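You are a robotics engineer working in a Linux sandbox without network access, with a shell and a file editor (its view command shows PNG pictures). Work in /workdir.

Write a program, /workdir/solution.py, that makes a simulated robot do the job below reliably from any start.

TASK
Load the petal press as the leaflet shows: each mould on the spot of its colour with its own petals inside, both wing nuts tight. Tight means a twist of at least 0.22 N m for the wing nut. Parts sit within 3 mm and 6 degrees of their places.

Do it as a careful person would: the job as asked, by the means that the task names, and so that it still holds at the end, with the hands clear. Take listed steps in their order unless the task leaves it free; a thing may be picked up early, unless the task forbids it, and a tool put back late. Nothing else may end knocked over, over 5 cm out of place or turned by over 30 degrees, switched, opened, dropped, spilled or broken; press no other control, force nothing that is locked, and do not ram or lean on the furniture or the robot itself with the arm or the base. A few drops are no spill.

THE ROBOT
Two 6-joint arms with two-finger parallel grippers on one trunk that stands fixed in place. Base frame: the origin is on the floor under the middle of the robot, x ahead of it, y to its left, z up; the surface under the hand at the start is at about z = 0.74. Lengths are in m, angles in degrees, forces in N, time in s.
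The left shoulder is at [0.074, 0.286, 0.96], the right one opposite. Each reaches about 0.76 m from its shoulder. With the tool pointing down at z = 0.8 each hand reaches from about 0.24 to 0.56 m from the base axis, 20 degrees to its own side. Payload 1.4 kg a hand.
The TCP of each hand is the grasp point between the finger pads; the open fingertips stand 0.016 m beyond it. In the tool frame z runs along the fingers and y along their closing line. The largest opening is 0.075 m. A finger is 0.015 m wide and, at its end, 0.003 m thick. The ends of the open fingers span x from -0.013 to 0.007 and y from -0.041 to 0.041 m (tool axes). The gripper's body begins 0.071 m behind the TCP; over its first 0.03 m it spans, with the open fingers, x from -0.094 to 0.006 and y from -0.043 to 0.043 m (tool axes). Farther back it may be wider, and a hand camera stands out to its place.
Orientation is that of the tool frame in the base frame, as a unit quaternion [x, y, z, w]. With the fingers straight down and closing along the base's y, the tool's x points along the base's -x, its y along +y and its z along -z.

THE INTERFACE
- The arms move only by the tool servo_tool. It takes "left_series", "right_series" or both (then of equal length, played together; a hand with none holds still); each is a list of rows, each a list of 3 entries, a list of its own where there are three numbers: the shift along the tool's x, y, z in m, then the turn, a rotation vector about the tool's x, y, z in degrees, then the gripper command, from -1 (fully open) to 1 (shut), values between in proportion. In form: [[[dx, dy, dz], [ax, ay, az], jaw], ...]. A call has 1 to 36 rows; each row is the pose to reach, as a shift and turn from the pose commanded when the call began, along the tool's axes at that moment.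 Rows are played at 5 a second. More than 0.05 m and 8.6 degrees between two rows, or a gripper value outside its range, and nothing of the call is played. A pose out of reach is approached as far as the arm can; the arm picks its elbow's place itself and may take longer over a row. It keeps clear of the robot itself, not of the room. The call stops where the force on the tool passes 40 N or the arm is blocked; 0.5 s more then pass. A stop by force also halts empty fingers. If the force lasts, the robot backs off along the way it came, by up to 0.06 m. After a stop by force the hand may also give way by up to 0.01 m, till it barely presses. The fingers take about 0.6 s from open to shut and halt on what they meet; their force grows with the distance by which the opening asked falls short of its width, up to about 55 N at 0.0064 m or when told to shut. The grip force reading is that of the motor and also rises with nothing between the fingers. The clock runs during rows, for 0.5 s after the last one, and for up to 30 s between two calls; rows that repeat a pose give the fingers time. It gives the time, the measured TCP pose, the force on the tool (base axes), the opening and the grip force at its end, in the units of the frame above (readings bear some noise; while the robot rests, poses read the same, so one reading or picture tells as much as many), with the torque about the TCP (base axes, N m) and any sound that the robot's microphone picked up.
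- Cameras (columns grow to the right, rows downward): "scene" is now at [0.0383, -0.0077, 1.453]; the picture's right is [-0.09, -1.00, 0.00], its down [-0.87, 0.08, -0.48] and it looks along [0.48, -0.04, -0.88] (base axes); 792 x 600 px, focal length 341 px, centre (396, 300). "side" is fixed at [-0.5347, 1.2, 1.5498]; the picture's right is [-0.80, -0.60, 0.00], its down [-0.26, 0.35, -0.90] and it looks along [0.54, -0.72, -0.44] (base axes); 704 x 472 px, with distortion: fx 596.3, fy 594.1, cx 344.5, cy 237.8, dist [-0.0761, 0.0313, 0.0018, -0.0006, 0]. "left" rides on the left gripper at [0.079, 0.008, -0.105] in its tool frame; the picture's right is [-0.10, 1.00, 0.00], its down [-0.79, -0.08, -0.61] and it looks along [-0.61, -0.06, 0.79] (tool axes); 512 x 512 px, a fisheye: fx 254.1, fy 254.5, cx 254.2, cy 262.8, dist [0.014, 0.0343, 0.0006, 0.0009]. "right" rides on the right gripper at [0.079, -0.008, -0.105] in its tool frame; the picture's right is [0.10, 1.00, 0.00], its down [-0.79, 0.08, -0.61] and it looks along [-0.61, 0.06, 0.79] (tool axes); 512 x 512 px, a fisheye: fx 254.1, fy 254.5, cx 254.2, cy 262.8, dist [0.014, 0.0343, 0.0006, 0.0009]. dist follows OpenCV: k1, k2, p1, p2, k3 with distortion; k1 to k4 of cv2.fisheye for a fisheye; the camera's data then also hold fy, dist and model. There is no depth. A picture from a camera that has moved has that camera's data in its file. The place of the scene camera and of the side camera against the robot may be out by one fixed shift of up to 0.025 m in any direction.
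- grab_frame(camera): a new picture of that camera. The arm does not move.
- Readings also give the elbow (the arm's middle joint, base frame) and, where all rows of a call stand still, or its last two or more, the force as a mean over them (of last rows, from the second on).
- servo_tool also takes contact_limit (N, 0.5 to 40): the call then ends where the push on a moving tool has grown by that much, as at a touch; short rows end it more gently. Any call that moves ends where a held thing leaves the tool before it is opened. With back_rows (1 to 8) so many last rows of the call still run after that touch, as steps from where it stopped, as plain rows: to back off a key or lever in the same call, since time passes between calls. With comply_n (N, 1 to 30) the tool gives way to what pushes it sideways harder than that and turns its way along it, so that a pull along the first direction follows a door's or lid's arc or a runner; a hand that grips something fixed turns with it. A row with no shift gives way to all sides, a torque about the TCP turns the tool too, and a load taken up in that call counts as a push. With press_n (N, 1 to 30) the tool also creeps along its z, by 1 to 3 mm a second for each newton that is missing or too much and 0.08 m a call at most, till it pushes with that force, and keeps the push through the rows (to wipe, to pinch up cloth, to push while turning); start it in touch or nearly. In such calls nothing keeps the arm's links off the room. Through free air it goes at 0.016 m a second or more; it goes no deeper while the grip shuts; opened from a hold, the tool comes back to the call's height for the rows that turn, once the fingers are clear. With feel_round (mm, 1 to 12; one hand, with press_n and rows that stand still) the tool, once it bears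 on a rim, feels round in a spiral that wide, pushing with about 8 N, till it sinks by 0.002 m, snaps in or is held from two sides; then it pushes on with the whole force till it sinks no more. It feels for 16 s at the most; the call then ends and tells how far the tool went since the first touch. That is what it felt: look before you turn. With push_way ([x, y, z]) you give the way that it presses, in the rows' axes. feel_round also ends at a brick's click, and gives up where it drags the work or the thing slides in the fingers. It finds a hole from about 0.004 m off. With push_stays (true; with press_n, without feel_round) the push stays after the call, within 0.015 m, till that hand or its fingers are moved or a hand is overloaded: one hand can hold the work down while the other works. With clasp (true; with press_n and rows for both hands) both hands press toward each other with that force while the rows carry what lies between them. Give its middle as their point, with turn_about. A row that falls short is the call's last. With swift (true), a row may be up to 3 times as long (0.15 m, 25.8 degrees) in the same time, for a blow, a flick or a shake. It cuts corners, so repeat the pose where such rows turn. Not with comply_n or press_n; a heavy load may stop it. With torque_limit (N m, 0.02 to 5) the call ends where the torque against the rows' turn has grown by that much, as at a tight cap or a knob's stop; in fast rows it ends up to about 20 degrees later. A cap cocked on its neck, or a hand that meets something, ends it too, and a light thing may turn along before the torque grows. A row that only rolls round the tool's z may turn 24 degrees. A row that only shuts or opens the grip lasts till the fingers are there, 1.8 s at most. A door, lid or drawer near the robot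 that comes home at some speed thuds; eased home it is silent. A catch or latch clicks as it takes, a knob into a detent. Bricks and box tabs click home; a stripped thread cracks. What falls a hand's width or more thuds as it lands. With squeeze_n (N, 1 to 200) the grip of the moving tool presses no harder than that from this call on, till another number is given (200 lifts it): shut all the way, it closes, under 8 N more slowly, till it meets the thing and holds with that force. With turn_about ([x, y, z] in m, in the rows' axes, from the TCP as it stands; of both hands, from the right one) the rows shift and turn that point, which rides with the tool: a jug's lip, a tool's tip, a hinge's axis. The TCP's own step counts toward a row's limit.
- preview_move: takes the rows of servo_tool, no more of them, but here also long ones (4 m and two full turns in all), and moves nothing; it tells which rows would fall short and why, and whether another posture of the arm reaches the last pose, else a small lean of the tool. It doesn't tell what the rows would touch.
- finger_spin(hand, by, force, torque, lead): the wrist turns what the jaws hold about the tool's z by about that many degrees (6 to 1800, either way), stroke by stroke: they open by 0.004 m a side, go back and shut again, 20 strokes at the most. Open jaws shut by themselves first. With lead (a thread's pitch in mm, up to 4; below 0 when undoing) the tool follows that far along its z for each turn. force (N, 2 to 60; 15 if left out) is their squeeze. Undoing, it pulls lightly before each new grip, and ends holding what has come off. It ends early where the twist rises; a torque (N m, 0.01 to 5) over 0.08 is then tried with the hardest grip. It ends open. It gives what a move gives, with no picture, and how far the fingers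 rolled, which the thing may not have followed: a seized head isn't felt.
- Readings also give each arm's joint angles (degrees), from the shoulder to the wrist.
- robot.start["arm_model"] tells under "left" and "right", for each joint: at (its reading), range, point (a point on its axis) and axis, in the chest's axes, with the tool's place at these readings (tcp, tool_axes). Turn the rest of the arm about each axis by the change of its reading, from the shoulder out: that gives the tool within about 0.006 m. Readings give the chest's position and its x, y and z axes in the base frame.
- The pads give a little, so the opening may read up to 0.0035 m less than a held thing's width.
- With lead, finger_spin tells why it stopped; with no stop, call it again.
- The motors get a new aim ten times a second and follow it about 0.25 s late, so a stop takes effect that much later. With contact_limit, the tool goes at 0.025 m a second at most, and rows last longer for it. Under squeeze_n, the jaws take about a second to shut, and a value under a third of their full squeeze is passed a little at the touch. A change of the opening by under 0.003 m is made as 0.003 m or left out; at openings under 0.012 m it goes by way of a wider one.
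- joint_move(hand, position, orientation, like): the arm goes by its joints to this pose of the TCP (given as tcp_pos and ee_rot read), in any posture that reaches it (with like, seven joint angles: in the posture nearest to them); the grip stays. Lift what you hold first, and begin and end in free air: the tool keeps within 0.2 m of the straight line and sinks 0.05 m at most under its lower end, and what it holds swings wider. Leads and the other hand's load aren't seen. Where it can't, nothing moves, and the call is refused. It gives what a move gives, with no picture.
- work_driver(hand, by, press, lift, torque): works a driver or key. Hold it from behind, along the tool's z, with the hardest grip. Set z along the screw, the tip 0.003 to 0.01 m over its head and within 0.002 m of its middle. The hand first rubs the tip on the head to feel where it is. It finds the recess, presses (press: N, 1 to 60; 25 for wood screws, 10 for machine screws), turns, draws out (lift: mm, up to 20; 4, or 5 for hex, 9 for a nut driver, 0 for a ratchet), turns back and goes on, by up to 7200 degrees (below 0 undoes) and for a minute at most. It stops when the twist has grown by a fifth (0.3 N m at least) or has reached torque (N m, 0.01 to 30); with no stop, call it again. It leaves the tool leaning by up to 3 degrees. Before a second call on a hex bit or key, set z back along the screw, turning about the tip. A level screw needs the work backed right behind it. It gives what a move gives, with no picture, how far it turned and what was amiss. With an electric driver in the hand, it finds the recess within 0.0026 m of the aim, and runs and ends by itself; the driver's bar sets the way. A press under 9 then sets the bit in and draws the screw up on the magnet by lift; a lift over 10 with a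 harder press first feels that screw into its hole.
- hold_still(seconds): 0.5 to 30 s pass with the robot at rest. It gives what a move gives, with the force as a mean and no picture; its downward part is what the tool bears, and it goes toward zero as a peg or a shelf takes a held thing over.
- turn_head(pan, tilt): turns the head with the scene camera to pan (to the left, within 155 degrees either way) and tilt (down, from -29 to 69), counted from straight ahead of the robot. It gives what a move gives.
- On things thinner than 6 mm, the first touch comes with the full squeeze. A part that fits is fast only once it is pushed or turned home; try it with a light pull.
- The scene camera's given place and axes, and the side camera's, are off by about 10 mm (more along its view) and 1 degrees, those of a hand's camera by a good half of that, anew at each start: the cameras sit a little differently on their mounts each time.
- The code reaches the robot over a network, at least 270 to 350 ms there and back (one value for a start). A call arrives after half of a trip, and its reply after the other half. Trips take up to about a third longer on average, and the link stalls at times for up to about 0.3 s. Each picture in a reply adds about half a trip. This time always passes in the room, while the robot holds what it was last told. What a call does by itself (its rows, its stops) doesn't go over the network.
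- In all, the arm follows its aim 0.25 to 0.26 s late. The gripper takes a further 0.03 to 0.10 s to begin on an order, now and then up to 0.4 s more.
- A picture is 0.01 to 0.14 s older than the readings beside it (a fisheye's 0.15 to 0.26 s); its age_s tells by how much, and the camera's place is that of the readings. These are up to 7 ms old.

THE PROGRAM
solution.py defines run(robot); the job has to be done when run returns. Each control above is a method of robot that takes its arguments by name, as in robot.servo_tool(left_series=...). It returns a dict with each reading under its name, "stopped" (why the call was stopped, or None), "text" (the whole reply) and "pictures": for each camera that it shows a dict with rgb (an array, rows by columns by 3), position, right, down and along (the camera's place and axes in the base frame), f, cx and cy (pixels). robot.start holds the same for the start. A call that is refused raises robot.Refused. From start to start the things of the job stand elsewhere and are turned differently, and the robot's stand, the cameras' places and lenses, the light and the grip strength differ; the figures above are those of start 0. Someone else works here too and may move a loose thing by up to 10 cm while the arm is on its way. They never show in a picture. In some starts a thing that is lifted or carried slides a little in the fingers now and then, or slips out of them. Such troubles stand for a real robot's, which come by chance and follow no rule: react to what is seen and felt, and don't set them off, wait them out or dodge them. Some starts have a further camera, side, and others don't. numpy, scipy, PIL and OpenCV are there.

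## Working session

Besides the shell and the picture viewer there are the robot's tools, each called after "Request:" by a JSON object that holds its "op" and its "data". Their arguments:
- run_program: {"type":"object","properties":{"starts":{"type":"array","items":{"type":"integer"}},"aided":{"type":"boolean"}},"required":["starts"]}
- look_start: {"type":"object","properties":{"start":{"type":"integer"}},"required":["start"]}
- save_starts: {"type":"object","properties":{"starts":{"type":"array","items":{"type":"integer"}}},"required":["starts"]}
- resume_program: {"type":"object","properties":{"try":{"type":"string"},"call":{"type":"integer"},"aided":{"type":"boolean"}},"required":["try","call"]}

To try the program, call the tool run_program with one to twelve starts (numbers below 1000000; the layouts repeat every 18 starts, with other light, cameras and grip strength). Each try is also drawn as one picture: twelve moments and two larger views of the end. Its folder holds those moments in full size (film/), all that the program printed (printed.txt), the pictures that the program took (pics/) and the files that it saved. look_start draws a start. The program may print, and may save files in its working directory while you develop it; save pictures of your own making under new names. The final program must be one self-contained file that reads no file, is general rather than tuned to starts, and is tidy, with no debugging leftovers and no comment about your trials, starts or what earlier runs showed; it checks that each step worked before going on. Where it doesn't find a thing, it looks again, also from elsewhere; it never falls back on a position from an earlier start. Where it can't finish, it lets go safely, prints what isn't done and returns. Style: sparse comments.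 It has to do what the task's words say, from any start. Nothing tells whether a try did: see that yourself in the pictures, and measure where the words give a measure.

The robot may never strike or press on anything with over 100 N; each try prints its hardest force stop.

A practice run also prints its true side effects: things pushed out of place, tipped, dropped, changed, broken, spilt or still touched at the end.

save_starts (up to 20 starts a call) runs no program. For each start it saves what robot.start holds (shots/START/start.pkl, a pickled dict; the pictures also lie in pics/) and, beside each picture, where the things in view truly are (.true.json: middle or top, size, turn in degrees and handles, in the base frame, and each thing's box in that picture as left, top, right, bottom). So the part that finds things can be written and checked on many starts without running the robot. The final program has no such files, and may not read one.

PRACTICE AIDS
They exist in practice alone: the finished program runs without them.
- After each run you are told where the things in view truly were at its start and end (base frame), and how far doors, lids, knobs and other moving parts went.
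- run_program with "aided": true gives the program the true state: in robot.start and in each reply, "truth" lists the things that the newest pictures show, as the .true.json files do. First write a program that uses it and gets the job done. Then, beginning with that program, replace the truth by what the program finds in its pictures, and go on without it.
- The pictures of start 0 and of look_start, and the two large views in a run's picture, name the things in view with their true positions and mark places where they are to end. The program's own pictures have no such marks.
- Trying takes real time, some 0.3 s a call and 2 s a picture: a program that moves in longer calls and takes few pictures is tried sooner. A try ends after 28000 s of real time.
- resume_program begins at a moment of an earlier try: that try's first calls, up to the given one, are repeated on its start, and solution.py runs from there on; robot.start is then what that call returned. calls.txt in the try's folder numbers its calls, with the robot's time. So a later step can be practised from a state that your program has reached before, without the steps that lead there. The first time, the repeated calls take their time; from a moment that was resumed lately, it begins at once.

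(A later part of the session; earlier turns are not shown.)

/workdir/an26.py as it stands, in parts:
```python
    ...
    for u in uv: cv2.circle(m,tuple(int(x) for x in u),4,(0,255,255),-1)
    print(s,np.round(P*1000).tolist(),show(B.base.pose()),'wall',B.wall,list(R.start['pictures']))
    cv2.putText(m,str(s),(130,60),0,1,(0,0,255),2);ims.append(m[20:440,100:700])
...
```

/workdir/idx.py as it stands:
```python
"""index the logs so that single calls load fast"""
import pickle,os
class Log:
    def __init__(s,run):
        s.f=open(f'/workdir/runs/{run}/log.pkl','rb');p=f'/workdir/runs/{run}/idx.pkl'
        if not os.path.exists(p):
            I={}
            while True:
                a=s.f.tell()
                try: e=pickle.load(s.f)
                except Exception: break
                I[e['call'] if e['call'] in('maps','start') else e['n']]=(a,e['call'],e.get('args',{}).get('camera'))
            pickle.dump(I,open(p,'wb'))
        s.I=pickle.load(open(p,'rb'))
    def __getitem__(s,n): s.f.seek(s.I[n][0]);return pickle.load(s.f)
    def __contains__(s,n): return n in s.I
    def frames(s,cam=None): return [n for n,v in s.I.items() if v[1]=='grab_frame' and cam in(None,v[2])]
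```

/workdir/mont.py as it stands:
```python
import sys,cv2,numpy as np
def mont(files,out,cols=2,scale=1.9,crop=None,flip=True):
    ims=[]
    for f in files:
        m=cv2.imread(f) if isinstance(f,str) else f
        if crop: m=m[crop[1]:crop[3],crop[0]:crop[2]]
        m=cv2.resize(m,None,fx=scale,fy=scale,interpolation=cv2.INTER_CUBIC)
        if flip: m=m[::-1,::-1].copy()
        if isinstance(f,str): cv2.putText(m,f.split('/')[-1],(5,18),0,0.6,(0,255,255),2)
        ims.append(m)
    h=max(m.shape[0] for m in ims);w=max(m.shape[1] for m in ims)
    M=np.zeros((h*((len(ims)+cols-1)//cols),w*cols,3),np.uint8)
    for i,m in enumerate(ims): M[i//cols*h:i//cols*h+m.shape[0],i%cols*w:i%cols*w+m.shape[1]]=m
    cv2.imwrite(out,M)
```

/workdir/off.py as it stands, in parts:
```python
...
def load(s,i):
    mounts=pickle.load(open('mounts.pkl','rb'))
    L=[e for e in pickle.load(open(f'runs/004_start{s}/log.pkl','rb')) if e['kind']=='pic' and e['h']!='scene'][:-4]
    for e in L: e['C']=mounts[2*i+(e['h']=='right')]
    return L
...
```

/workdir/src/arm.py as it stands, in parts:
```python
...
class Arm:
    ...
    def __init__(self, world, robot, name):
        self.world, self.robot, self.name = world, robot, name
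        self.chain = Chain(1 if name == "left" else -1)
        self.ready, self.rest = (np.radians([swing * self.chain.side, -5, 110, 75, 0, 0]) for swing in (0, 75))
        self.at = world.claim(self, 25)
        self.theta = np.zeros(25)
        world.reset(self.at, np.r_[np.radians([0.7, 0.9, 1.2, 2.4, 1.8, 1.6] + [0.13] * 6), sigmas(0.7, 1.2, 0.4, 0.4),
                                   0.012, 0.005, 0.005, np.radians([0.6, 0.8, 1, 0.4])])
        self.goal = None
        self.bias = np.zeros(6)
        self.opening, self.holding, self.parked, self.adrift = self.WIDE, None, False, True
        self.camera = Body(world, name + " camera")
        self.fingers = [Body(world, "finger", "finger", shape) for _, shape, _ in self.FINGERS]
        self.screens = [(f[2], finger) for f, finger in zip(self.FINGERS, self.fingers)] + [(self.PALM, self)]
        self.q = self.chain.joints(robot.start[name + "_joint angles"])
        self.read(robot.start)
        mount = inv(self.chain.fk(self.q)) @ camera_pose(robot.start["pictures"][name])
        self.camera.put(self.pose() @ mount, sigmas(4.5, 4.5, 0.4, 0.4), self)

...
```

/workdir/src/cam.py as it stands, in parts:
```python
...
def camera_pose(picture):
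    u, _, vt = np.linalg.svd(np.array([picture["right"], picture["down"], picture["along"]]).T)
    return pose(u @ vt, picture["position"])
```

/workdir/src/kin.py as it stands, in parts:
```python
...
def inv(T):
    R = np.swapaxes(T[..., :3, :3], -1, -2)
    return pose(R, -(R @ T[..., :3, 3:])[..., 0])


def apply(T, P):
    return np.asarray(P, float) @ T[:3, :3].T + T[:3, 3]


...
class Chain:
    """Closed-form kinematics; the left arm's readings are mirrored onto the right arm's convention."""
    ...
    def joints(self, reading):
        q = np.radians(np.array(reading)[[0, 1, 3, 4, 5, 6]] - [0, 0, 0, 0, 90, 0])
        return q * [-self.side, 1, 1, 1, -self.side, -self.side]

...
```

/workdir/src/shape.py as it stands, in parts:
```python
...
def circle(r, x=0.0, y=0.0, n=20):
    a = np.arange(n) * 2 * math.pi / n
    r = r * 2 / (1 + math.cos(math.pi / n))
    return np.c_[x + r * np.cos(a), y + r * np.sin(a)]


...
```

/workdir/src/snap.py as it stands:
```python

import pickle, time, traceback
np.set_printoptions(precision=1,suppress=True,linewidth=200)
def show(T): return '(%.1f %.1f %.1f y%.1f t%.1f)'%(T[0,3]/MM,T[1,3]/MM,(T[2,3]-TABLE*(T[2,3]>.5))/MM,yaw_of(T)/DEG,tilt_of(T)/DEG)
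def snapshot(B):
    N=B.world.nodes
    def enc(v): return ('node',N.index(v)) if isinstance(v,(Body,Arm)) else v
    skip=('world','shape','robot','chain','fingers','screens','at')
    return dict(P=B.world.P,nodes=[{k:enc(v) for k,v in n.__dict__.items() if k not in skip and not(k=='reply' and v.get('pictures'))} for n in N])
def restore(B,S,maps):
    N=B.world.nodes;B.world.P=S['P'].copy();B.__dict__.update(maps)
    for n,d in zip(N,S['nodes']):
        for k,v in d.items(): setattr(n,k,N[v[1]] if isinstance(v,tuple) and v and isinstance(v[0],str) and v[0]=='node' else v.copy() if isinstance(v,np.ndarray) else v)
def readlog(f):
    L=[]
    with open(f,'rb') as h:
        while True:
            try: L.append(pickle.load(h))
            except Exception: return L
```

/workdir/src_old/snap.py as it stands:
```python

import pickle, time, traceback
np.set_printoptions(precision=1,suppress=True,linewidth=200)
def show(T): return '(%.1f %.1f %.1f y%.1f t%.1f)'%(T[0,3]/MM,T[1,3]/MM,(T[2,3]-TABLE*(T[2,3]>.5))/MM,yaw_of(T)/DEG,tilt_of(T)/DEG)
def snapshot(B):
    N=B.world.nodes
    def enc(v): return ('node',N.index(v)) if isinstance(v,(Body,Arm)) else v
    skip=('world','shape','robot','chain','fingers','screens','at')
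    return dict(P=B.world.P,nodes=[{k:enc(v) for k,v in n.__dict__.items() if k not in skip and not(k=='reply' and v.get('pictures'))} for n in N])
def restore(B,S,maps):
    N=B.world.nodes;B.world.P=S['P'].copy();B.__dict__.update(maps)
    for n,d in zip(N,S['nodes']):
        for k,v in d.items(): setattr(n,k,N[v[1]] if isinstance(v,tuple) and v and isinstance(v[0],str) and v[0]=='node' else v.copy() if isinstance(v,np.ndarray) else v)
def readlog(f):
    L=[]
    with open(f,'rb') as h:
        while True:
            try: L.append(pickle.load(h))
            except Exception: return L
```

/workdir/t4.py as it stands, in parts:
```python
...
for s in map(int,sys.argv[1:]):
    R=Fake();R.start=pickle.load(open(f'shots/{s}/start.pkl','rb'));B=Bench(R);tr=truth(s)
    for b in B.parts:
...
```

View /workdir/a.png

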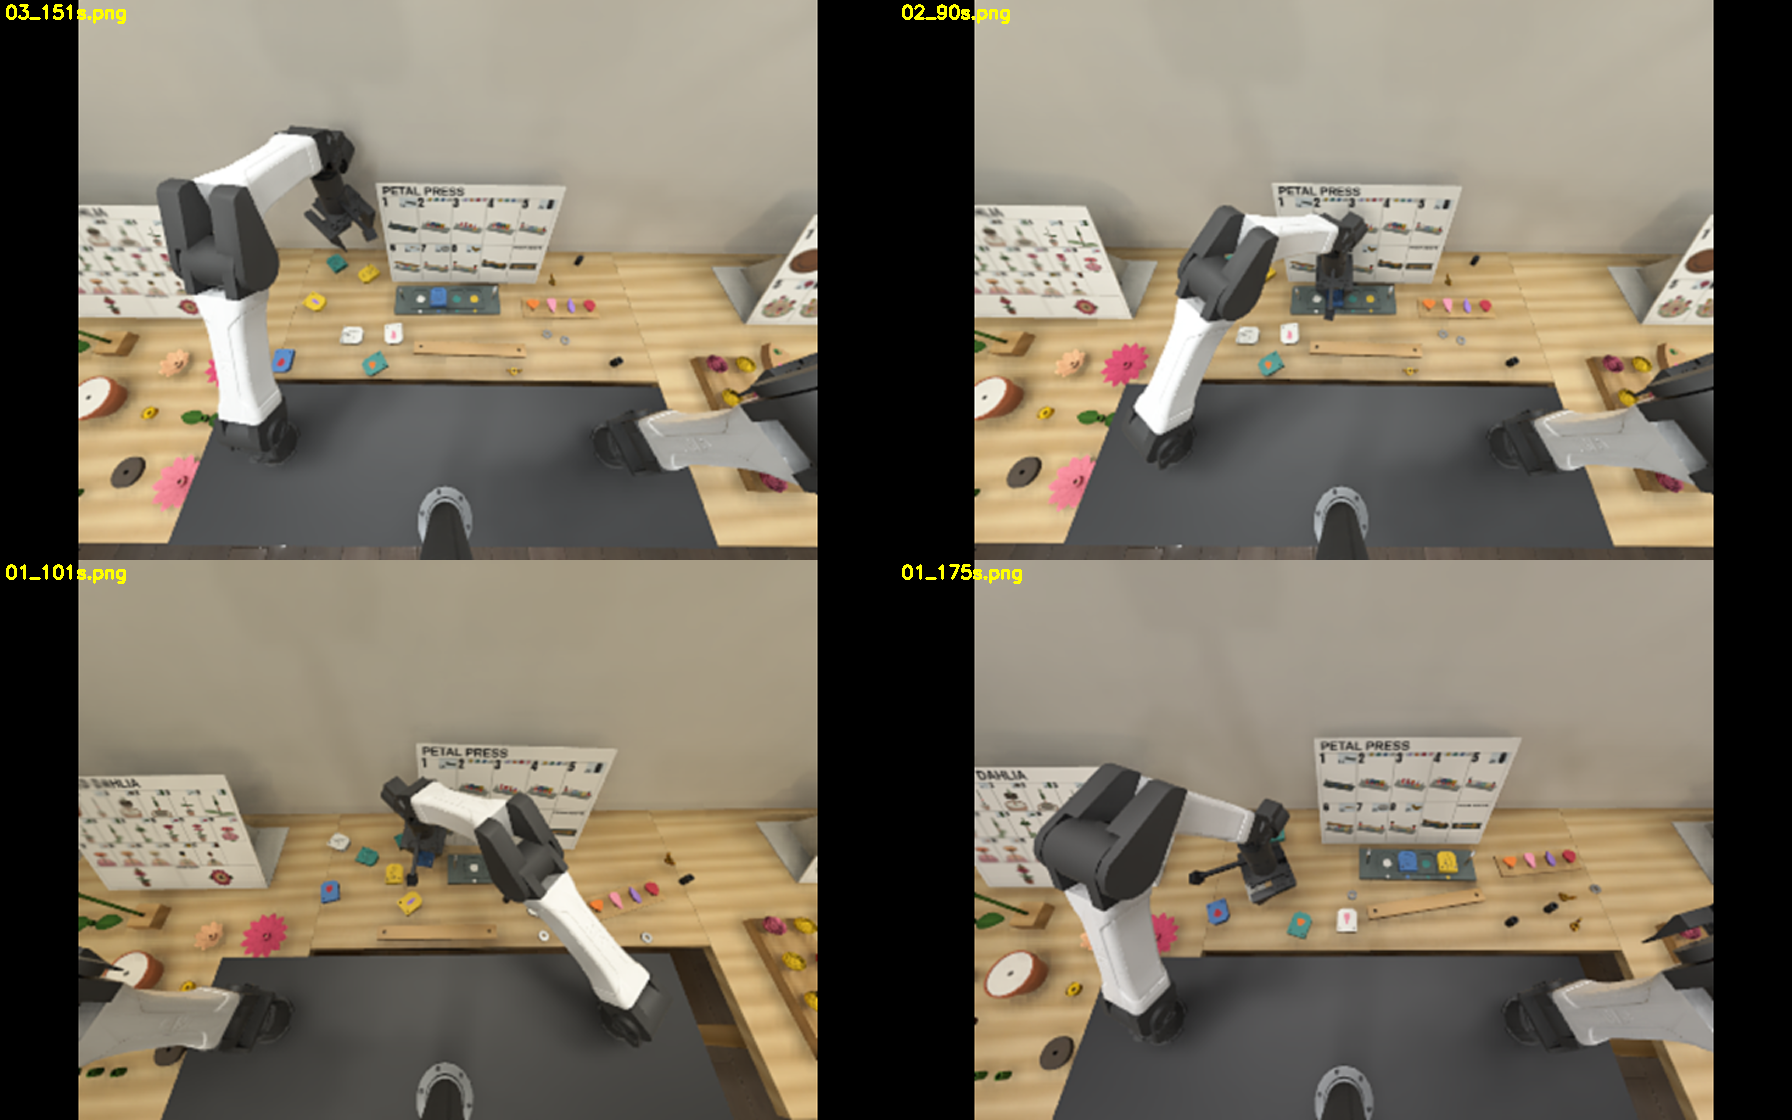

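```bash
cd /workdir && cat > an28.py <<'E'
from dev import *
ims=[]
for s in range(18):
    S=pickle.load(open(f'shots/{s}/start.pkl','rb'))
    if 'side' not in S['pictures']: continue
    p=S['pictures']['side'];C=camera_pose(p)
    K=np.array([[p['f'],0,p['cx']-.5],[0,p['fy'],p['cy']-.5],[0,0,1]])
    for h,side in(('right',-1),):
        c=Chain(side);q=c.joints(S[h+'_joint angles']);T,pts,ax=c.frames(q)
        pr=lambda P:cv2.projectPoints(apply(inv(C),P),np.zeros(3),np.zeros(3),K,np.array(p['dist']))[0][:,0]
        u=pr(pts[4:5])[0].astype(int);x0,y0=u[0]-50,u[1]-45;sc=4
        m=cv2.resize((255*(p['rgb'][y0:y0+110,x0:x0+110,::-1]/255)**.6).astype('uint8'),None,fx=sc,fy=sc,interpolation=cv2.INTER_CUBIC)
        f=lambda P:((pr(P)-(x0,y0)+.5)*sc).astype(int)
        cv2.polylines(m,[f(np.r_[pts[2:5],[T[:3,3]]])],False,(0,0,255),1)
        for k,v in enumerate(f(pts[4]-np.outer(np.arange(0,.121,.02),ax[4]))): cv2.circle(m,tuple(int(x) for x in v),2,(0,255,255),-1)
        cv2.putText(m,str(s),(5,20),0,.6,(0,255,255),2);ims.append(m)
mont(ims[:8],'a.png',4,1,flip=False)
E
python an28.py
```

```text
Traceback (most recent call last):
  File "/workdir/an28.py", line 12, in <module>
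    m=cv2.resize((255*(p['rgb'][y0:y0+110,x0:x0+110,::-1]/255)**.6).astype('uint8'),None,fx=sc,fy=sc,interpolation=cv2.INTER_CUBIC)
cv2.error: OpenCV(4.12.0) /io/opencv/modules/imgproc/src/resize.cpp:4208: error: (-215:Assertion failed) !ssize.empty() in function 'resize'
```

View /workdir/a.png

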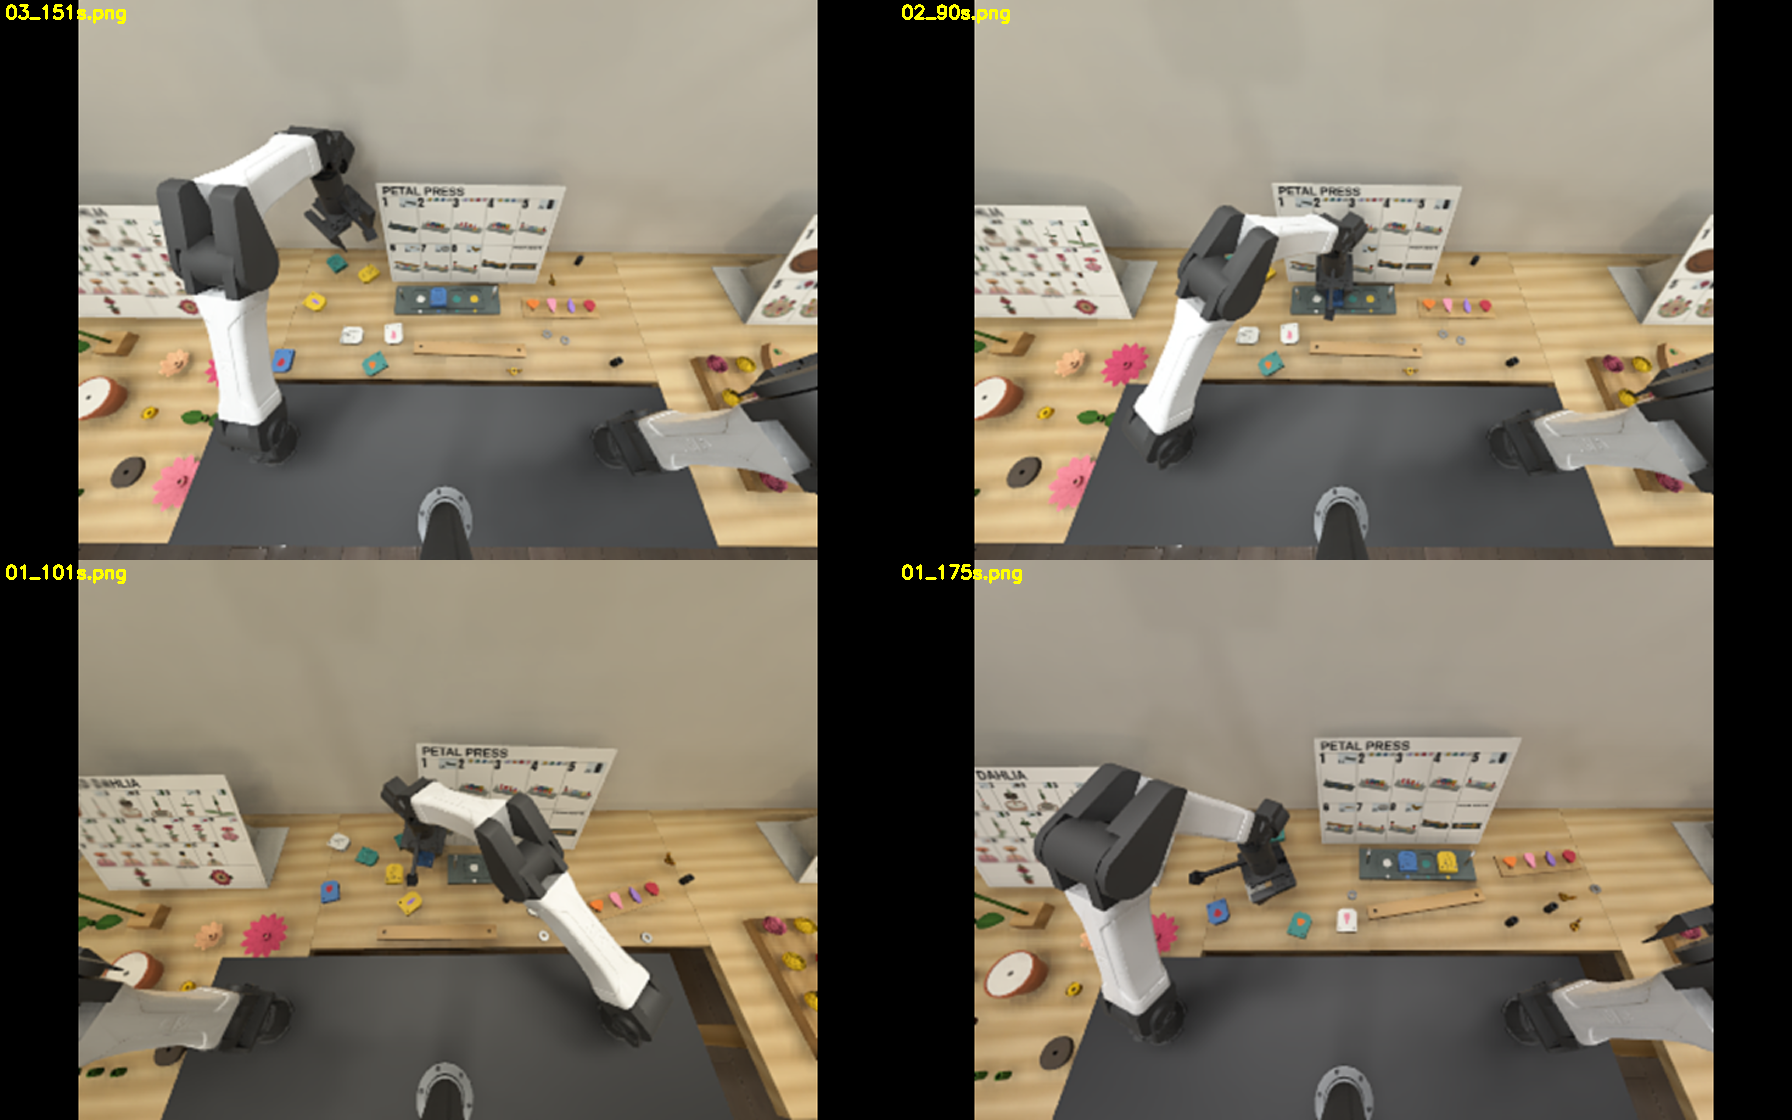

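```bash
cd /workdir && sed -i 's/x0,y0=u\[0\]-50,u\[1\]-45;sc=4/x0,y0=max(0,u[0]-50),max(0,u[1]-45);sc=3/' an28.py && python an28.py && echo ok
```

```text
ok
```

View /workdir/a.png

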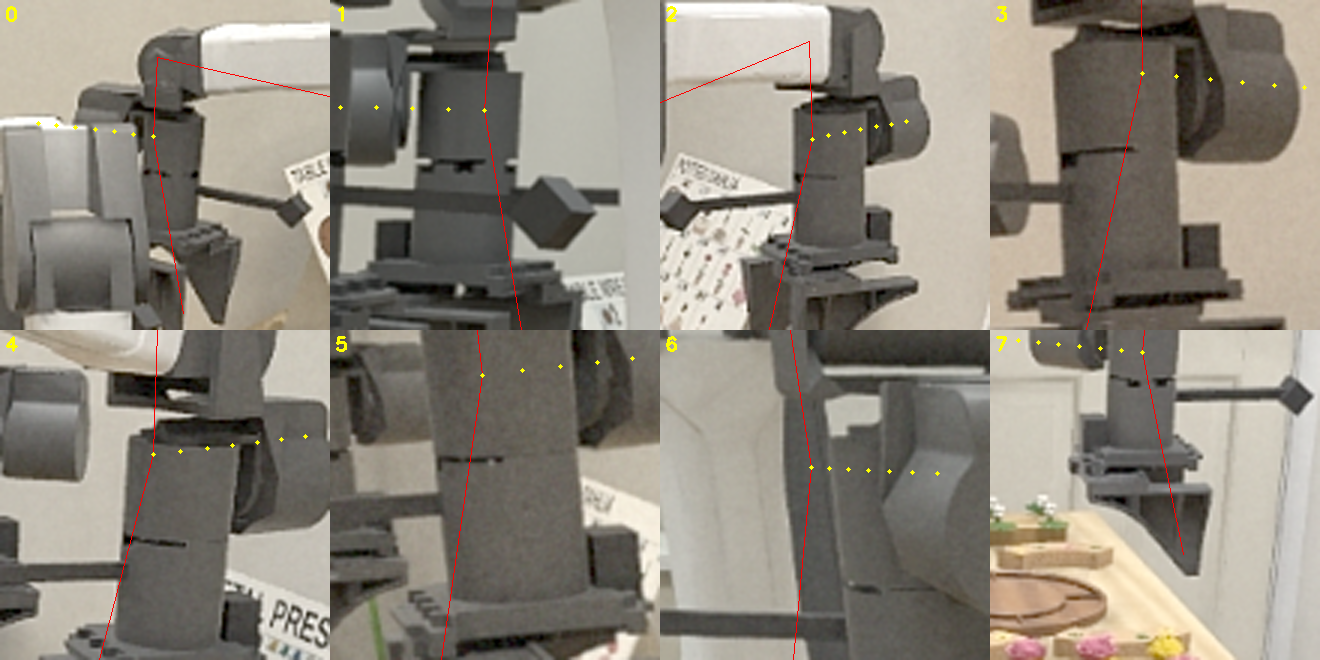

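```bash
cd /workdir && cat sm.py; python sm.py 009 10 12 | cut -c1-190 | uniq | head -130
```

```text
"""short story of runs: sm.py 009 [starts]"""
import sys,glob,re
def ab(n):
    for a,b in(('lower mould','M'),(' petals','P'),(' lid','L'),('clamp bar','BAR'),('sleeve ','S'),('washer ','W'),('nut ','N'),('white','w'),('blue','b'),('teal','t'),('yellow','y'),('pink','w'),('red','b'),('orange','t'),('purple','y'),(' M','M')): n=n.replace(a,b)
    return n
runs=sorted(glob.glob(f'runs/{sys.argv[1]}_start*'),key=lambda r:int(r.split('start')[1]))
for r in runs:
    s=r.split('start')[1]
    if sys.argv[2:] and s not in sys.argv[2:]: continue
    o=[];last=None
    for l in open(r+'/notes.txt'):
        m=re.match(r'(\d+) t(\d+) (\w+) ?(.*)',l)
        if not m: continue
        n,t,k,x=m.groups()
        if k=='PLAN':
            g=re.match(r'(.*) (left|right) (\S+) (\S+) (\S+) (\w+)',x);o.append(' |%s %s:%s%s%s%s '%(n,ab(g[1]),g[2][0],g[3],'x'*(g[4]=='44.0'),'>'*(g[6]=='False')))
        elif k=='PECK': o.append('.')
        elif k=='THREAD': o.append('T%.0f'%float(x))
        elif k=='RESULT':
            if 'True False' in x: o.append(' BAD'+re.search(r'\[.*\]',x)[0].replace('  ',' '))
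        elif k=='PRINT':
            x=ab(re.sub(r'stopped: stopped in row.*hand\):|; the comm.*|the |is |where it was','',x))[:60]
            if x!=last or o[-1]not in('+',' <%s>'%x): o.append(' <%s>'%x)
            else: o.append('+')
            last=x
        elif k in('STIRRED','TWISTED','WRENCH','RAMP','FOUND','DONE'): o.append(' %s:%s %s'%(n,k,re.sub(r' +',' ',x)[:34]))
        elif k=='Traceback': o.append(' CRASH')
    print('==',s,'t',t,''.join(o))
== 10 t 2799  |17 wM:l23 . |37 yM:l0x>  <yM not > |58 bM:r16 .............. <bM does not go in> |133 bM:r0 .............. <bM does not go in> |210 tM:l0>  |225 tM:r0 .. |252 yM:l0x>  <yM not
== 12 t 3905  |17 bM:l8 . |35 tM:l16 . |55 yM:r0 ..... |94 wM:r16 . |119 bP:r0 ..... <found no way to fit wP, tP, yP>+++++++++++++++ |173 tL:r8 . BAD[ 1. -0.8 -2.9] [ 0.3 0.3 -0.1] |198 tL:r
```

```bash
cd /workdir && python sm.py 009 10 14 15 16 17 | sed -E 's/ [0-9]+:(STIRRED|TWISTED|WRENCH)[^:<|]*//g; s/:(STIRRED|TWISTED|WRENCH)[^:<|]*//g' | cut -c1-1900
```

```text
== 10 t 2799  |17 wM:l23 . |37 yM:l0x>  <yM not > |58 bM:r16 .............. <bM does not go in> |133 bM:r0 .............. <bM does not go in> |210 tM:l0>  |225 tM:r0 .. |252 yM:l0x>  <yM not > |259 yM:l0x>  |276 yM:r0 . |298 tP:r8 .. |323 wP:r0 ... BAD[-0.3 -0.1 4.8] [ 0.5 -0. -0.8] |354 bP:r0 .... |386 yP:r0 .. <found no way to fit wP>++++++++++++ |442 tL:r0 .. |466 wL:l36x  <left arm  force on tool passed its limit at 40 N (readings a> |471 wL:l36x  <left arm  force on tool passed its limit at 45 N (readings a> |475 wL:l36x  <left arm  force on tool passed its limit at 42 N (readings a> |479 wL:l36x  <left arm  force on tool passed its limit at 40 N (readings a> |483 wL:l36x  <left arm  force on tool passed its limit at 40 N (readings a> |487 wL:l36x  <left arm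  force on tool passed its limit at 40 N (readings a> |491 wL:l36x  <left arm  force on tool passed its limit at 40 N (readings a> |495 wL:l36x  <left arm  force on tool passed its limit at 40 N (readings a> |499 wL:l36x  <left arm  force on tool passed its limit at 40 N (readings a> |503 wL:l36x  <wL not > |509 yL:r23 . |539 bL:l-30>  <left arm  force on tool passed its limit at 41 N (readings a> |553 bL:l-30>  <left arm  arm was blocked (forearm on something outside)> |562 bL:l-30>  <left arm  arm was blocked (forearm on something outside)> |571 bL:l-30>  <left arm  arm was blocked (forearm on something outside)> |579 bL:l-30>  <left arm  arm was blocked (forearm on something outside)> |586 S2:r0 ...... BAD[ 1.8 0.4 -4.5] [-0.6 -0.8 0.1] |631 S2:r0 ..... <S2 not > |669 S1:r23 . BAD[ 1.2 -0.6 31.6] [ 0. -0.1 -0.3] |692 S1:r0 . BAD[ 2.1 -0.3 29. ] [-1. -0.4 0. ] |715 S1:r0 . BAD[ 2.1 -0.8 27.9] [-0.3 -0.1 -0.1] |744 S1:r0 ... BAD[ 2.2 -0.4 27.6] [-0.3 -0.5 -0.1] |781 S1:r0 .. BAD[ 2.2 -0.5 27.6] [-0.4 -0.5 0.1] |814 S1:r0 . BAD[ 2. -0.4 27.8] [-0.7 -0.5 0. ] |840 S1:r0 . BAD[ 2.1 -0.4 28.7] [-0.4 -0.4 -0. ] |8
== 14 t 1883  |17 tM:l23x .... |49 wM:l8 .... |79 bM:l16 . |101 yM:l0>  |118 yM:r0 . |145 bP:r23 ... |175 wP:r30 ... |202 yP:r8 .... <found no way to fit tP>+++++++++++++ |252 bL:l16x . |272 wL:l8 ....... |314 yL:l0>  |328 yL:r8 . |346 tL:l23>  |364 tL:r-10 . BAD[ 0.3 -0.8 -2.8] [-0. -1.3 -0.2] |384 tL:r16 .. BAD[ 1.4 -0.8 -2.7] [ 0.3 0.2 -0.1] |415 tL:r16 .... BAD[ 0.6 -0.6 -2.3] [0.4 0.1 0.3] |447 tL:r16 . BAD[-0.1 -1. -2.9] [0.4 0.5 0. ] |467 tL:r16 . BAD[-0.2 -0.9 -2.7] [ 0.4 0.4 -0.1] |487 tL:r16 . |510 S1:r-10  <S1 not > |517 S1:l-20  <S1 not > |523 S1:r-10  <grip on S1 failed> |541 S1:r-10  <grip on S1 failed> |558 S1:r-10  <grip on S1 failed> |575 S1:r-10  <grip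 on S1 failed> |592 S1:r-10  <right arm  arm was blocked (forearm on something outside)> |602 S1:r-10  <S1 not > |620 S1:r-10  <right arm  arm was blocked (forearm on something outside)> |628 S1:r-10  <right arm  arm was blocked (forearm on something outside)> |635 S1:r-10  <right arm  arm was blocked (forearm on something outside)> |642 BAR:l16 . |670 W2:l0 ... |705 W1:r0  <W1 not > |712 W1:r0 ....... BAD[ 1.5 1.3 -4.2] [-0.8 0.4 -0.2] |763 W1:r0 . |786 N1:r8  <N1 not > <found no way to fit N1, N2>+++++++++
== 15 t 3787  |17 wM:l16 ... |42 bM:r0 . |60 yM:l0x>  <left arm  arm was blocked (forearm on something outside)> |65 yM:l0x>  <left arm  arm was blocked (forearm on something outside)> |69 yM:l0x>  <left arm  arm was blocked (forearm on something outside)> |73 yM:l0x>  <left arm  arm was blocked (forearm on something outside)> |77 yM:l0x>  <left arm  arm was blocked (forearm on something outside)> |81 yM:l0x>  <left arm  arm was blocked (forearm on something outside)> |85 yM:l0x>  <left arm  arm was blocked (forearm on something outside)> |91 yM:l0x>  <left arm  arm was blocked (forearm on something outside)> |97 yM:l0x>  <left arm  arm was blocked (forearm on something outside)> |101 yM:l0x>  <left arm  arm was blocked (forearm on something outside)> |107 yM:l0x>  <left arm  arm was blocked (forearm on something outside)> |111 yM:l0x>  <left arm  arm was blocked (forearm on something outside)> |115 yM:l0x>  <left arm  arm was blocked (forearm on something outside)> |119 yM:l0x>  <left arm  arm was blocked> |123 yM:l0x>  <left arm  arm was blocked (forearm on something outside)> |127 wP:r0 .... BAD[ 0.8 -0.1 4.8] [0.5 0.4 2. ] |163 yP:r0 ... <yP not > |201 tP:r16 .. <tP not > <found no way to fit wP, bP, tP, yP>+++++++++++++ |248 yL:r8  <yL not > |254 yL:r16 . BAD[ 0.4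 -2. -10.1] [-0.5 0.3 0.2] |274 yL:r0 . BAD[ 3. -2.5 -9.2] [-0.3 -0.4 0.1] |295 yL:r0 . BAD[ 0.4 -1.2 -8.9] [-0.6 -0.7 0.2] |318 yL:r0 . BAD[ 2.3 -2.4 -9. ] [-0.2 -0.6 -0.3] |335 yL:r0 . BAD[ 0.9 -2.9 -9.3] [-0.3 -0.6 0.2] |355 yL:r0 . BAD[ 2.2 -2.1 -9.3] [-0.4 -0.6 0.1] |375 yL:r0 . BAD[ 0.7 -1.7 -9.2] [-0.4 -0.7 0.1] |395 yL:r0 . BAD[ 1.4 -3.7 -9.6] [-0.3 -0.7 0. ] |415 yL:r0 . BAD[ 1.1 -0.7 -9.4] [-0.3 -0.6 0.3] |441 yL:r0 . BAD[ 1.8 -1.8 -8.6] [-0.5 -1.1 0.1] |461 yL:r0 . BAD[ 2.1 -2.7 -9.4] [-0. -0.4 0. ] |481 yL:r0 . BAD[ 2.3 -2.7 -9.4] [-0. -0.5 0. ] |501 yL:r0 . BAD[ 1.5 -1.3 -9.2] [-0.3 -0.8 -0.
== 16 t 3549  |17 bM:l-10 . |34 wM:l16>  <left arm  held thing left tool> |54 wM:l16>  <wM not > |60 wM:l16>  |80 wM:l0 . |100 yM:l0>  |117 yM:r23 .............. <yM does not go in> |196 tM:l0>  |214 tM:r23 ... <found no way to fit wP, bP, tP, yP>++++++++++++++++ |284 bL:l23x . BAD[-0.3 -1.3 -2.2] [-0.2 0.1 -0. ] |302 bL:r0 .... BAD[ 1.3 0.9 -2.4] [-0.2 -0.5 0.2] |332 bL:r0 .... |361 tL:r16 ... BAD[ 1.2 -0.5 -2.5] [0.3 1. 0.3] |392 tL:r0 ...... |432 bL:r0 . BAD[ 0.5 -0.5 -3.2] [-0.2 0.4 0. ] |455 tL:r0 ....... |499 bL:r0 . BAD[ 1.5 -0.9 -2.8] [0.1 0.2 0. ] |519 tL:r0 ...... |565 bL:r0 . |591 tL:r0 . BAD[ 1.1 -0.6 -2.2] [0.3 0.8 0.1] |611 tL:r0 .... BAD[ 1.6 -0.1 -2.2] [0.4 0.9 0.1] |643 tL:r0 ...... BAD[ 1. -0.4 -2.4] [ 0.6 1.1 -0.1] |686 tL:r0 ...... |729 bL:r0 .. BAD[ 1.1 -1. -2.2] [-0. -0.  0.3] |753 tL:r0 ...... |796 bL:r0 . BAD[ 0.7 -0.7 -2.2] [-0. -0. -0.3] |813 S1:r0 ...... <S1 not > |861 S2:r0 . BAD[1.6 0.3 8.5] [-1.2 0. -0.1] |885 S2:r0  <S2 not > |891 S1:l-30  <S1 not > |897 S1:l-20  <S1 not > |903 S1:l-20  <S1 not > |909 S1:l-20  <S1 not > |915 S1:l-20  <S1 not > |921 S1:l-20  <S1 not > |927 S1:l-20  <S1 not > |933 S1:l-20  <S1 not > |937 BAR:r0 . BAD[-0.3 0.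  4.9] [-0.4 2.8 -0. ] |959 BAR:r0 . BAD[-0.2 -0.6 2.9] [-0.5 2.2 -0.2] |983 BAR:r0 . BAD[-0.3 -1.  2.3] [-0.9 2.3 -0.2] |1007 BAR:r0 . BAD[-0.3 -1.1 2.5] [-0.8 2.2 -0.2] |1031 BAR:r0 .. BAD[-0.2 -0.9 2.7] [-0.8 1.9 -0.3] |1062 BAR:r0 .. BAD[-0.2 -0.2 3.1] [-0.3 1.8 -0.1] |1093 BAR:r0 . BAD[-0.3 -0.9 2.9] [-0.8 2.  0. ] |1117 BAR:r0 . BAD[-0.4 -0.8 2.6] [-0.5 2.3 -0.2] <found no way to fit W1, W2>++++++++++ |1163 N1:r0  <grip on N1 failed> |1180 N1:r0  <N1 not > |1186 N2:r0 .T7 <found no way to fit N1>+++++++<N2 not >
== 17 t 4826  |17 bM:r0 . |38 yM:r16 . |56 wM:l0>  |74 wM:r0 . |95 tM:l0x>  <left arm  arm was blocked (forearm on something outside)> |103 tM:l0x>  <left arm  arm was blocked (forearm on something outside)> |110 tM:l0x>  <left arm  arm was blocked (forearm on something outside)> |114 tM:l0x>  <left arm  arm was blocked (forearm on something outside)> |118 tM:l0x>  <left arm  arm was blocked> |122 tM:l0x>  <left arm  arm was blocked> |126 tM:l0x>  <left arm  arm was blocked> |130 tM:l0x>  <left arm  arm was blocked> |134 tM:l0x>  <left arm  arm was blocked> |138 tM:l0x>  <left arm  arm was blocked> |142 tM:l0x>  <left arm  arm was blocked> |146 tM:l0x>  <left arm  arm was blocked> |150 tM:l0x>  <left arm  arm was blocked (forearm on something outside)> |154 bP:r8 . |178 tP:r0 ... <tP not > |213 yP:r8 ... |246 wP:r16 ....... BAD[-1.2 -1.1 8.1] [-0.7 -0.3 -0.6] |292 bP:r16  <grip on bP failed> |306 bP:r16 ..... BAD[-0.3 -0.7 3.9] [2.6 0.3 0.2] |344 wP:r16 ... BAD[1. 0.6 4.6] [ 1.3 0.1 -0.7] <found no way to fit wP, bP, tP>+++++++++ |383 tL:r0 . BAD[ 3.5  0.2 -10.4] [ 0.3 0.7 -0.3] |404 tL:r0 . BAD[ 0.7 -0. -9.9] [ 0.4 1. -0.3] |421 tL:r0 . BAD[ 1.4 -1.1 -10.7] [ 0.1 -0.2 -0.1] |438 tL:r0 . BAD[ 0.5 -1.5 -10.2] [-0.1 0.9 0.2] |455 tL:r0 . BAD[ 0.5 -1.9 -10.2]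 [ 0.3 1.1 -0.2] |475 tL:r0 . BAD[ 0.7 -0.8 -10.2] [0.1 1.1 0. ] |495 tL:r0 . BAD[ 0.7 -1.1 -9.9] [ 0.9 1. -0.4] |515 tL:r0 . BAD[ 0.1 -0.4 -10. ] [ 0.3 0.3 -0.2] |535 tL:r0 . BAD[ 1.2 -0.6 -9.7] [ 0.5 1.4 -0.3] |555 tL:r0 . BAD[ 1.1 -3.2 -10.7] [-0.1 -0.5 -0.3] |578 tL:r0 . BAD[ 0.2 -1.6 -10.3] [ 0.5 1. -0.3] |598 tL:r0 . BAD[ -0.1 -0.6 -10. ] [ 0.3 0.2 -0. ] |615 tL:r0 . BAD[ 0.3 -2.2 -10. ] [0.3 0.6 0. ] |635 tL:r0 . BAD[ 1.2 -2. -10.5] [ 0.  0.2 -0.4] |655 tL:r0 . BAD[ 1.4 -0.9 -6. ] [-0.1 0.3 -0.4] |672 tL:r0 . BAD[ 2.  1.2 -6.9] [ 0.8 -0. -0.2] |695 tL:r0  <grip on tL failed> |713 S1:r0 .. BAD[ 0.6 0.3 -3.3] [ 
```

```bash
cd /workdir && grep -E "PECK|took|held|width|pick " runs/009_start10/notes.txt | awk '$1>58 && $1<160' | sed 's/ lower mould//; s/  */ /g' | cut -c1-150; echo; grep -E "PECK|took|held|width" runs/009_start16/notes.txt | awk '$1>117 && $1<180' | sed 's/ lower mould//; s/  */ /g' | cut -c1-150; python lv.py 009_start10 72 76 131 o c=150,150,370,350 s=3 f=a1.png; python lv.py 009_start16 132 136 194 o c=150,150,370,350 s=3 f=a2.png; python -c "
from mont import *
mont([cv2.imread('a1.png'),cv2.imread('a2.png')],'a.png',1,0.9,flip=False)"
```

```text
64 t165 pick blue off [1.3 0.6 3.2] [-0.4 0.3 0. ] support 0.98
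67 t170 pick blue off [-1. -1.4 -0.9] [ 0.4 -0.3 0.1] support 0.95
68 t173 width 53.3 54.0 39.2
69 t173 took blue [ 3.8 0.2 22.6] 0.92
72 t181 held blue [-0.6 -0.8 17.6] 0.55 [ 3.8 0.1 22.9]
76 t189 PECK blue 0 -0.94 [-0.8 0.3 5.8] [ 0.5 0. -0. ] aim [0. 0.] 0.58 [ 3.8 0.1 22.9]
80 t198 PECK blue 1 1.72 [ 0.2 -0.2 2.5] [ 0.1 2.5 -0.1] aim [-0. 0.] 0.73 [ 3. 0.1 21.5]
84 t206 PECK blue 2 1.37 [ 0. -0.1 3.3] [ 0.4 0.8 -0.1] aim [ 0. -0.5] 0.74 [ 2.8 0. 21.5]
88 t215 PECK blue 3 1.16 [0.3 0.2 3.7] [ 0.1 0.3 -0.1] aim [0.5 0.6] 0.75 [ 2.6 -0. 21.5]
92 t224 PECK blue 4 -0.82 [-0.9 -1.8 5.1] [-0.3 2. 0.2] aim [-0.9 -0.2] 0.5 [ 3.2 -0.1 24.6]
96 t233 PECK blue 5 -0.06 [0.8 0.2 4.3] [ 0.1 -2.4 0. ] aim [ 0.9 -0.6] 0.65 [ 3.4 -0.2 21.6]
100 t242 PECK blue 6 -3.07 [-0.6 2.4 7.2] [ 0.4 -2.4 -0.1] aim [-0.3 1.2] 0.61 [ 3.9 -0.2 22.5]
104 t251 PECK blue 7 -1.33 [-1.1 -0.8 6.1] [ 0.4 -0.3 0.1] aim [-0.6 -1.2] 0.59 [ 3.8 -0.2 22.7]
108 t260 PECK blue 8 1.73 [1.1 0.9 2.4] [ 0.4 2.4 -0. ] aim [1.4 0.5] 0.5 [ 3.1 -0.1 21.5]
112 t269 PECK blue 9 1.28 [0.2 0.2 3.3] [ 0.4 0.9 -0.1] aim [-1.4 0.6] 0.74 [ 2.8 -0.2 21.4]
116 t278 PECK blue 10 0.82 [0.4 0.3 3.7] [ 0.6 1.1 -0. ] aim [ 0.7 -1.5] 0.76 [ 2.5 -0.2 21.2]
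120 t287 PECK blue 11 0.93 [0.2 0.9 4. ] [0.1 0.2 0. ] aim [0.5 1.7] 0.8 [ 2.4 -0.2 21.5]
124 t296 PECK blue 12 -2.72 [-1.7 -0.7 6.8] [ 0.3 -2.6 0.1] aim [-1.6 -0.9] 0.64 [ 3.2 -0.2 23.4]
128 t304 PECK blue 13 -0.38 [ 1.9 -0.3 5.2] [ 0.4 -0.2 0.1] aim [ 1.9 -0.4] 0.78 [ 3.1 -0.1 23.2]
138 t326 pick blue off [1. 0.9 4.7] [-0. 0.8 0.1] support 0.88
141 t330 pick blue off [-2.3 0.8 2.2] [-0. -0.1 -0.2] support 0.87
144 t336 pick blue off [-0.7 0.4 0.1] [-0. -0.2 -0.2] support 0.89
145 t339 width 53.3 54.0 36.1
146 t339 took blue [-0.3 -0.3 22.9] 0.71
149 t345 held blue [ 0.1 0.1 20.8] 0.68 [-0.1 -0.3 23.5]
153 t353 PECK blue 0 -2.02 [0.2 0.8 7. ] [0.1 0.1 0.2] aim [0. 0.] 0.61 [-0. -0.3 23.3]
157 t362 PECK blue 1 -1.73 [-2.5 0.3 6.4] [ 0.2 0.8 -0.1] aim [-0. 0.] 0.82 [-0.6 -0.2 23.9]

131 t310 width 53.4 54.0 34.0
132 t310 took yellow [ 4.8 1.3 24.6] 0.22
135 t318 held yellow [-0.8 -0.2 20. ] 0.81 [ 1.8 0.3 20.6]
139 t325 PECK yellow 0 1.83 [-0.2 0.4 2.9] [ 0.2 -0.5 -0. ] aim [0. 0.] 0.85 [ 2. 0.3 20.2]
143 t334 PECK yellow 1 1.81 [-0.1 0.5 3.1] [0.3 0.1 0. ] aim [-0. 0.] 0.87 [ 2. 0.3 20.1]
147 t343 PECK yellow 2 1.63 [ 0.5 -0.5 3.2] [ 0.4 0.1 -0. ] aim [ 0. -0.5] 0.81 [ 2. 0.3 20.1]
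151 t352 PECK yellow 3 1.81 [0.4 0.5 3.1] [ 0.1 -0.1 0.1] aim [0.5 0.6] 0.79 [ 2.1 0.3 20.1]
155 t360 PECK yellow 4 1.75 [-0.2 -0.5 3.2] [ 0.2 0.1 -0.2] aim [-0.9 -0.2] 0.85 [ 2. 0.3 20.1]
159 t369 PECK yellow 5 1.78 [ 0.3 -0.5 3.2] [ 0.1 0.1 -0.1] aim [ 0.9 -0.6] 0.78 [ 2.1 0.3 20.2]
163 t378 PECK yellow 6 1.81 [-0. 0.2 3.1] [0.1 0. 0.2] aim [-0.3 1.2] 0.84 [ 2.1 0.3 20.1]
167 t387 PECK yellow 7 -1.19 [-2.4 -0.1 5.9] [0.4 0.7 0.1] aim [-0.6 -1.2] 0.89 [ 2.1 0.3 20. ]
171 t395 PECK yellow 8 -1.14 [1.8 2.9 5.9] [ 0.5 0.1 -0.1] aim [1.4 0.5] 0.92 [ 2.1 0.3 20. ]
175 t404 PECK yellow 9 -1.39 [-1.9 0.9 6.1] [ 0.6 0.4 -0.1] aim [-1.4 0.6] 0.88 [ 2.1 0.3 20. ]
179 t413 PECK yellow 10 1.18 [ 0.1 -0.6 3.5] [0.8 0.2 0.1] aim [ 0.7 -1.5] 0.83 [ 2.1 0.3 20. ]
```

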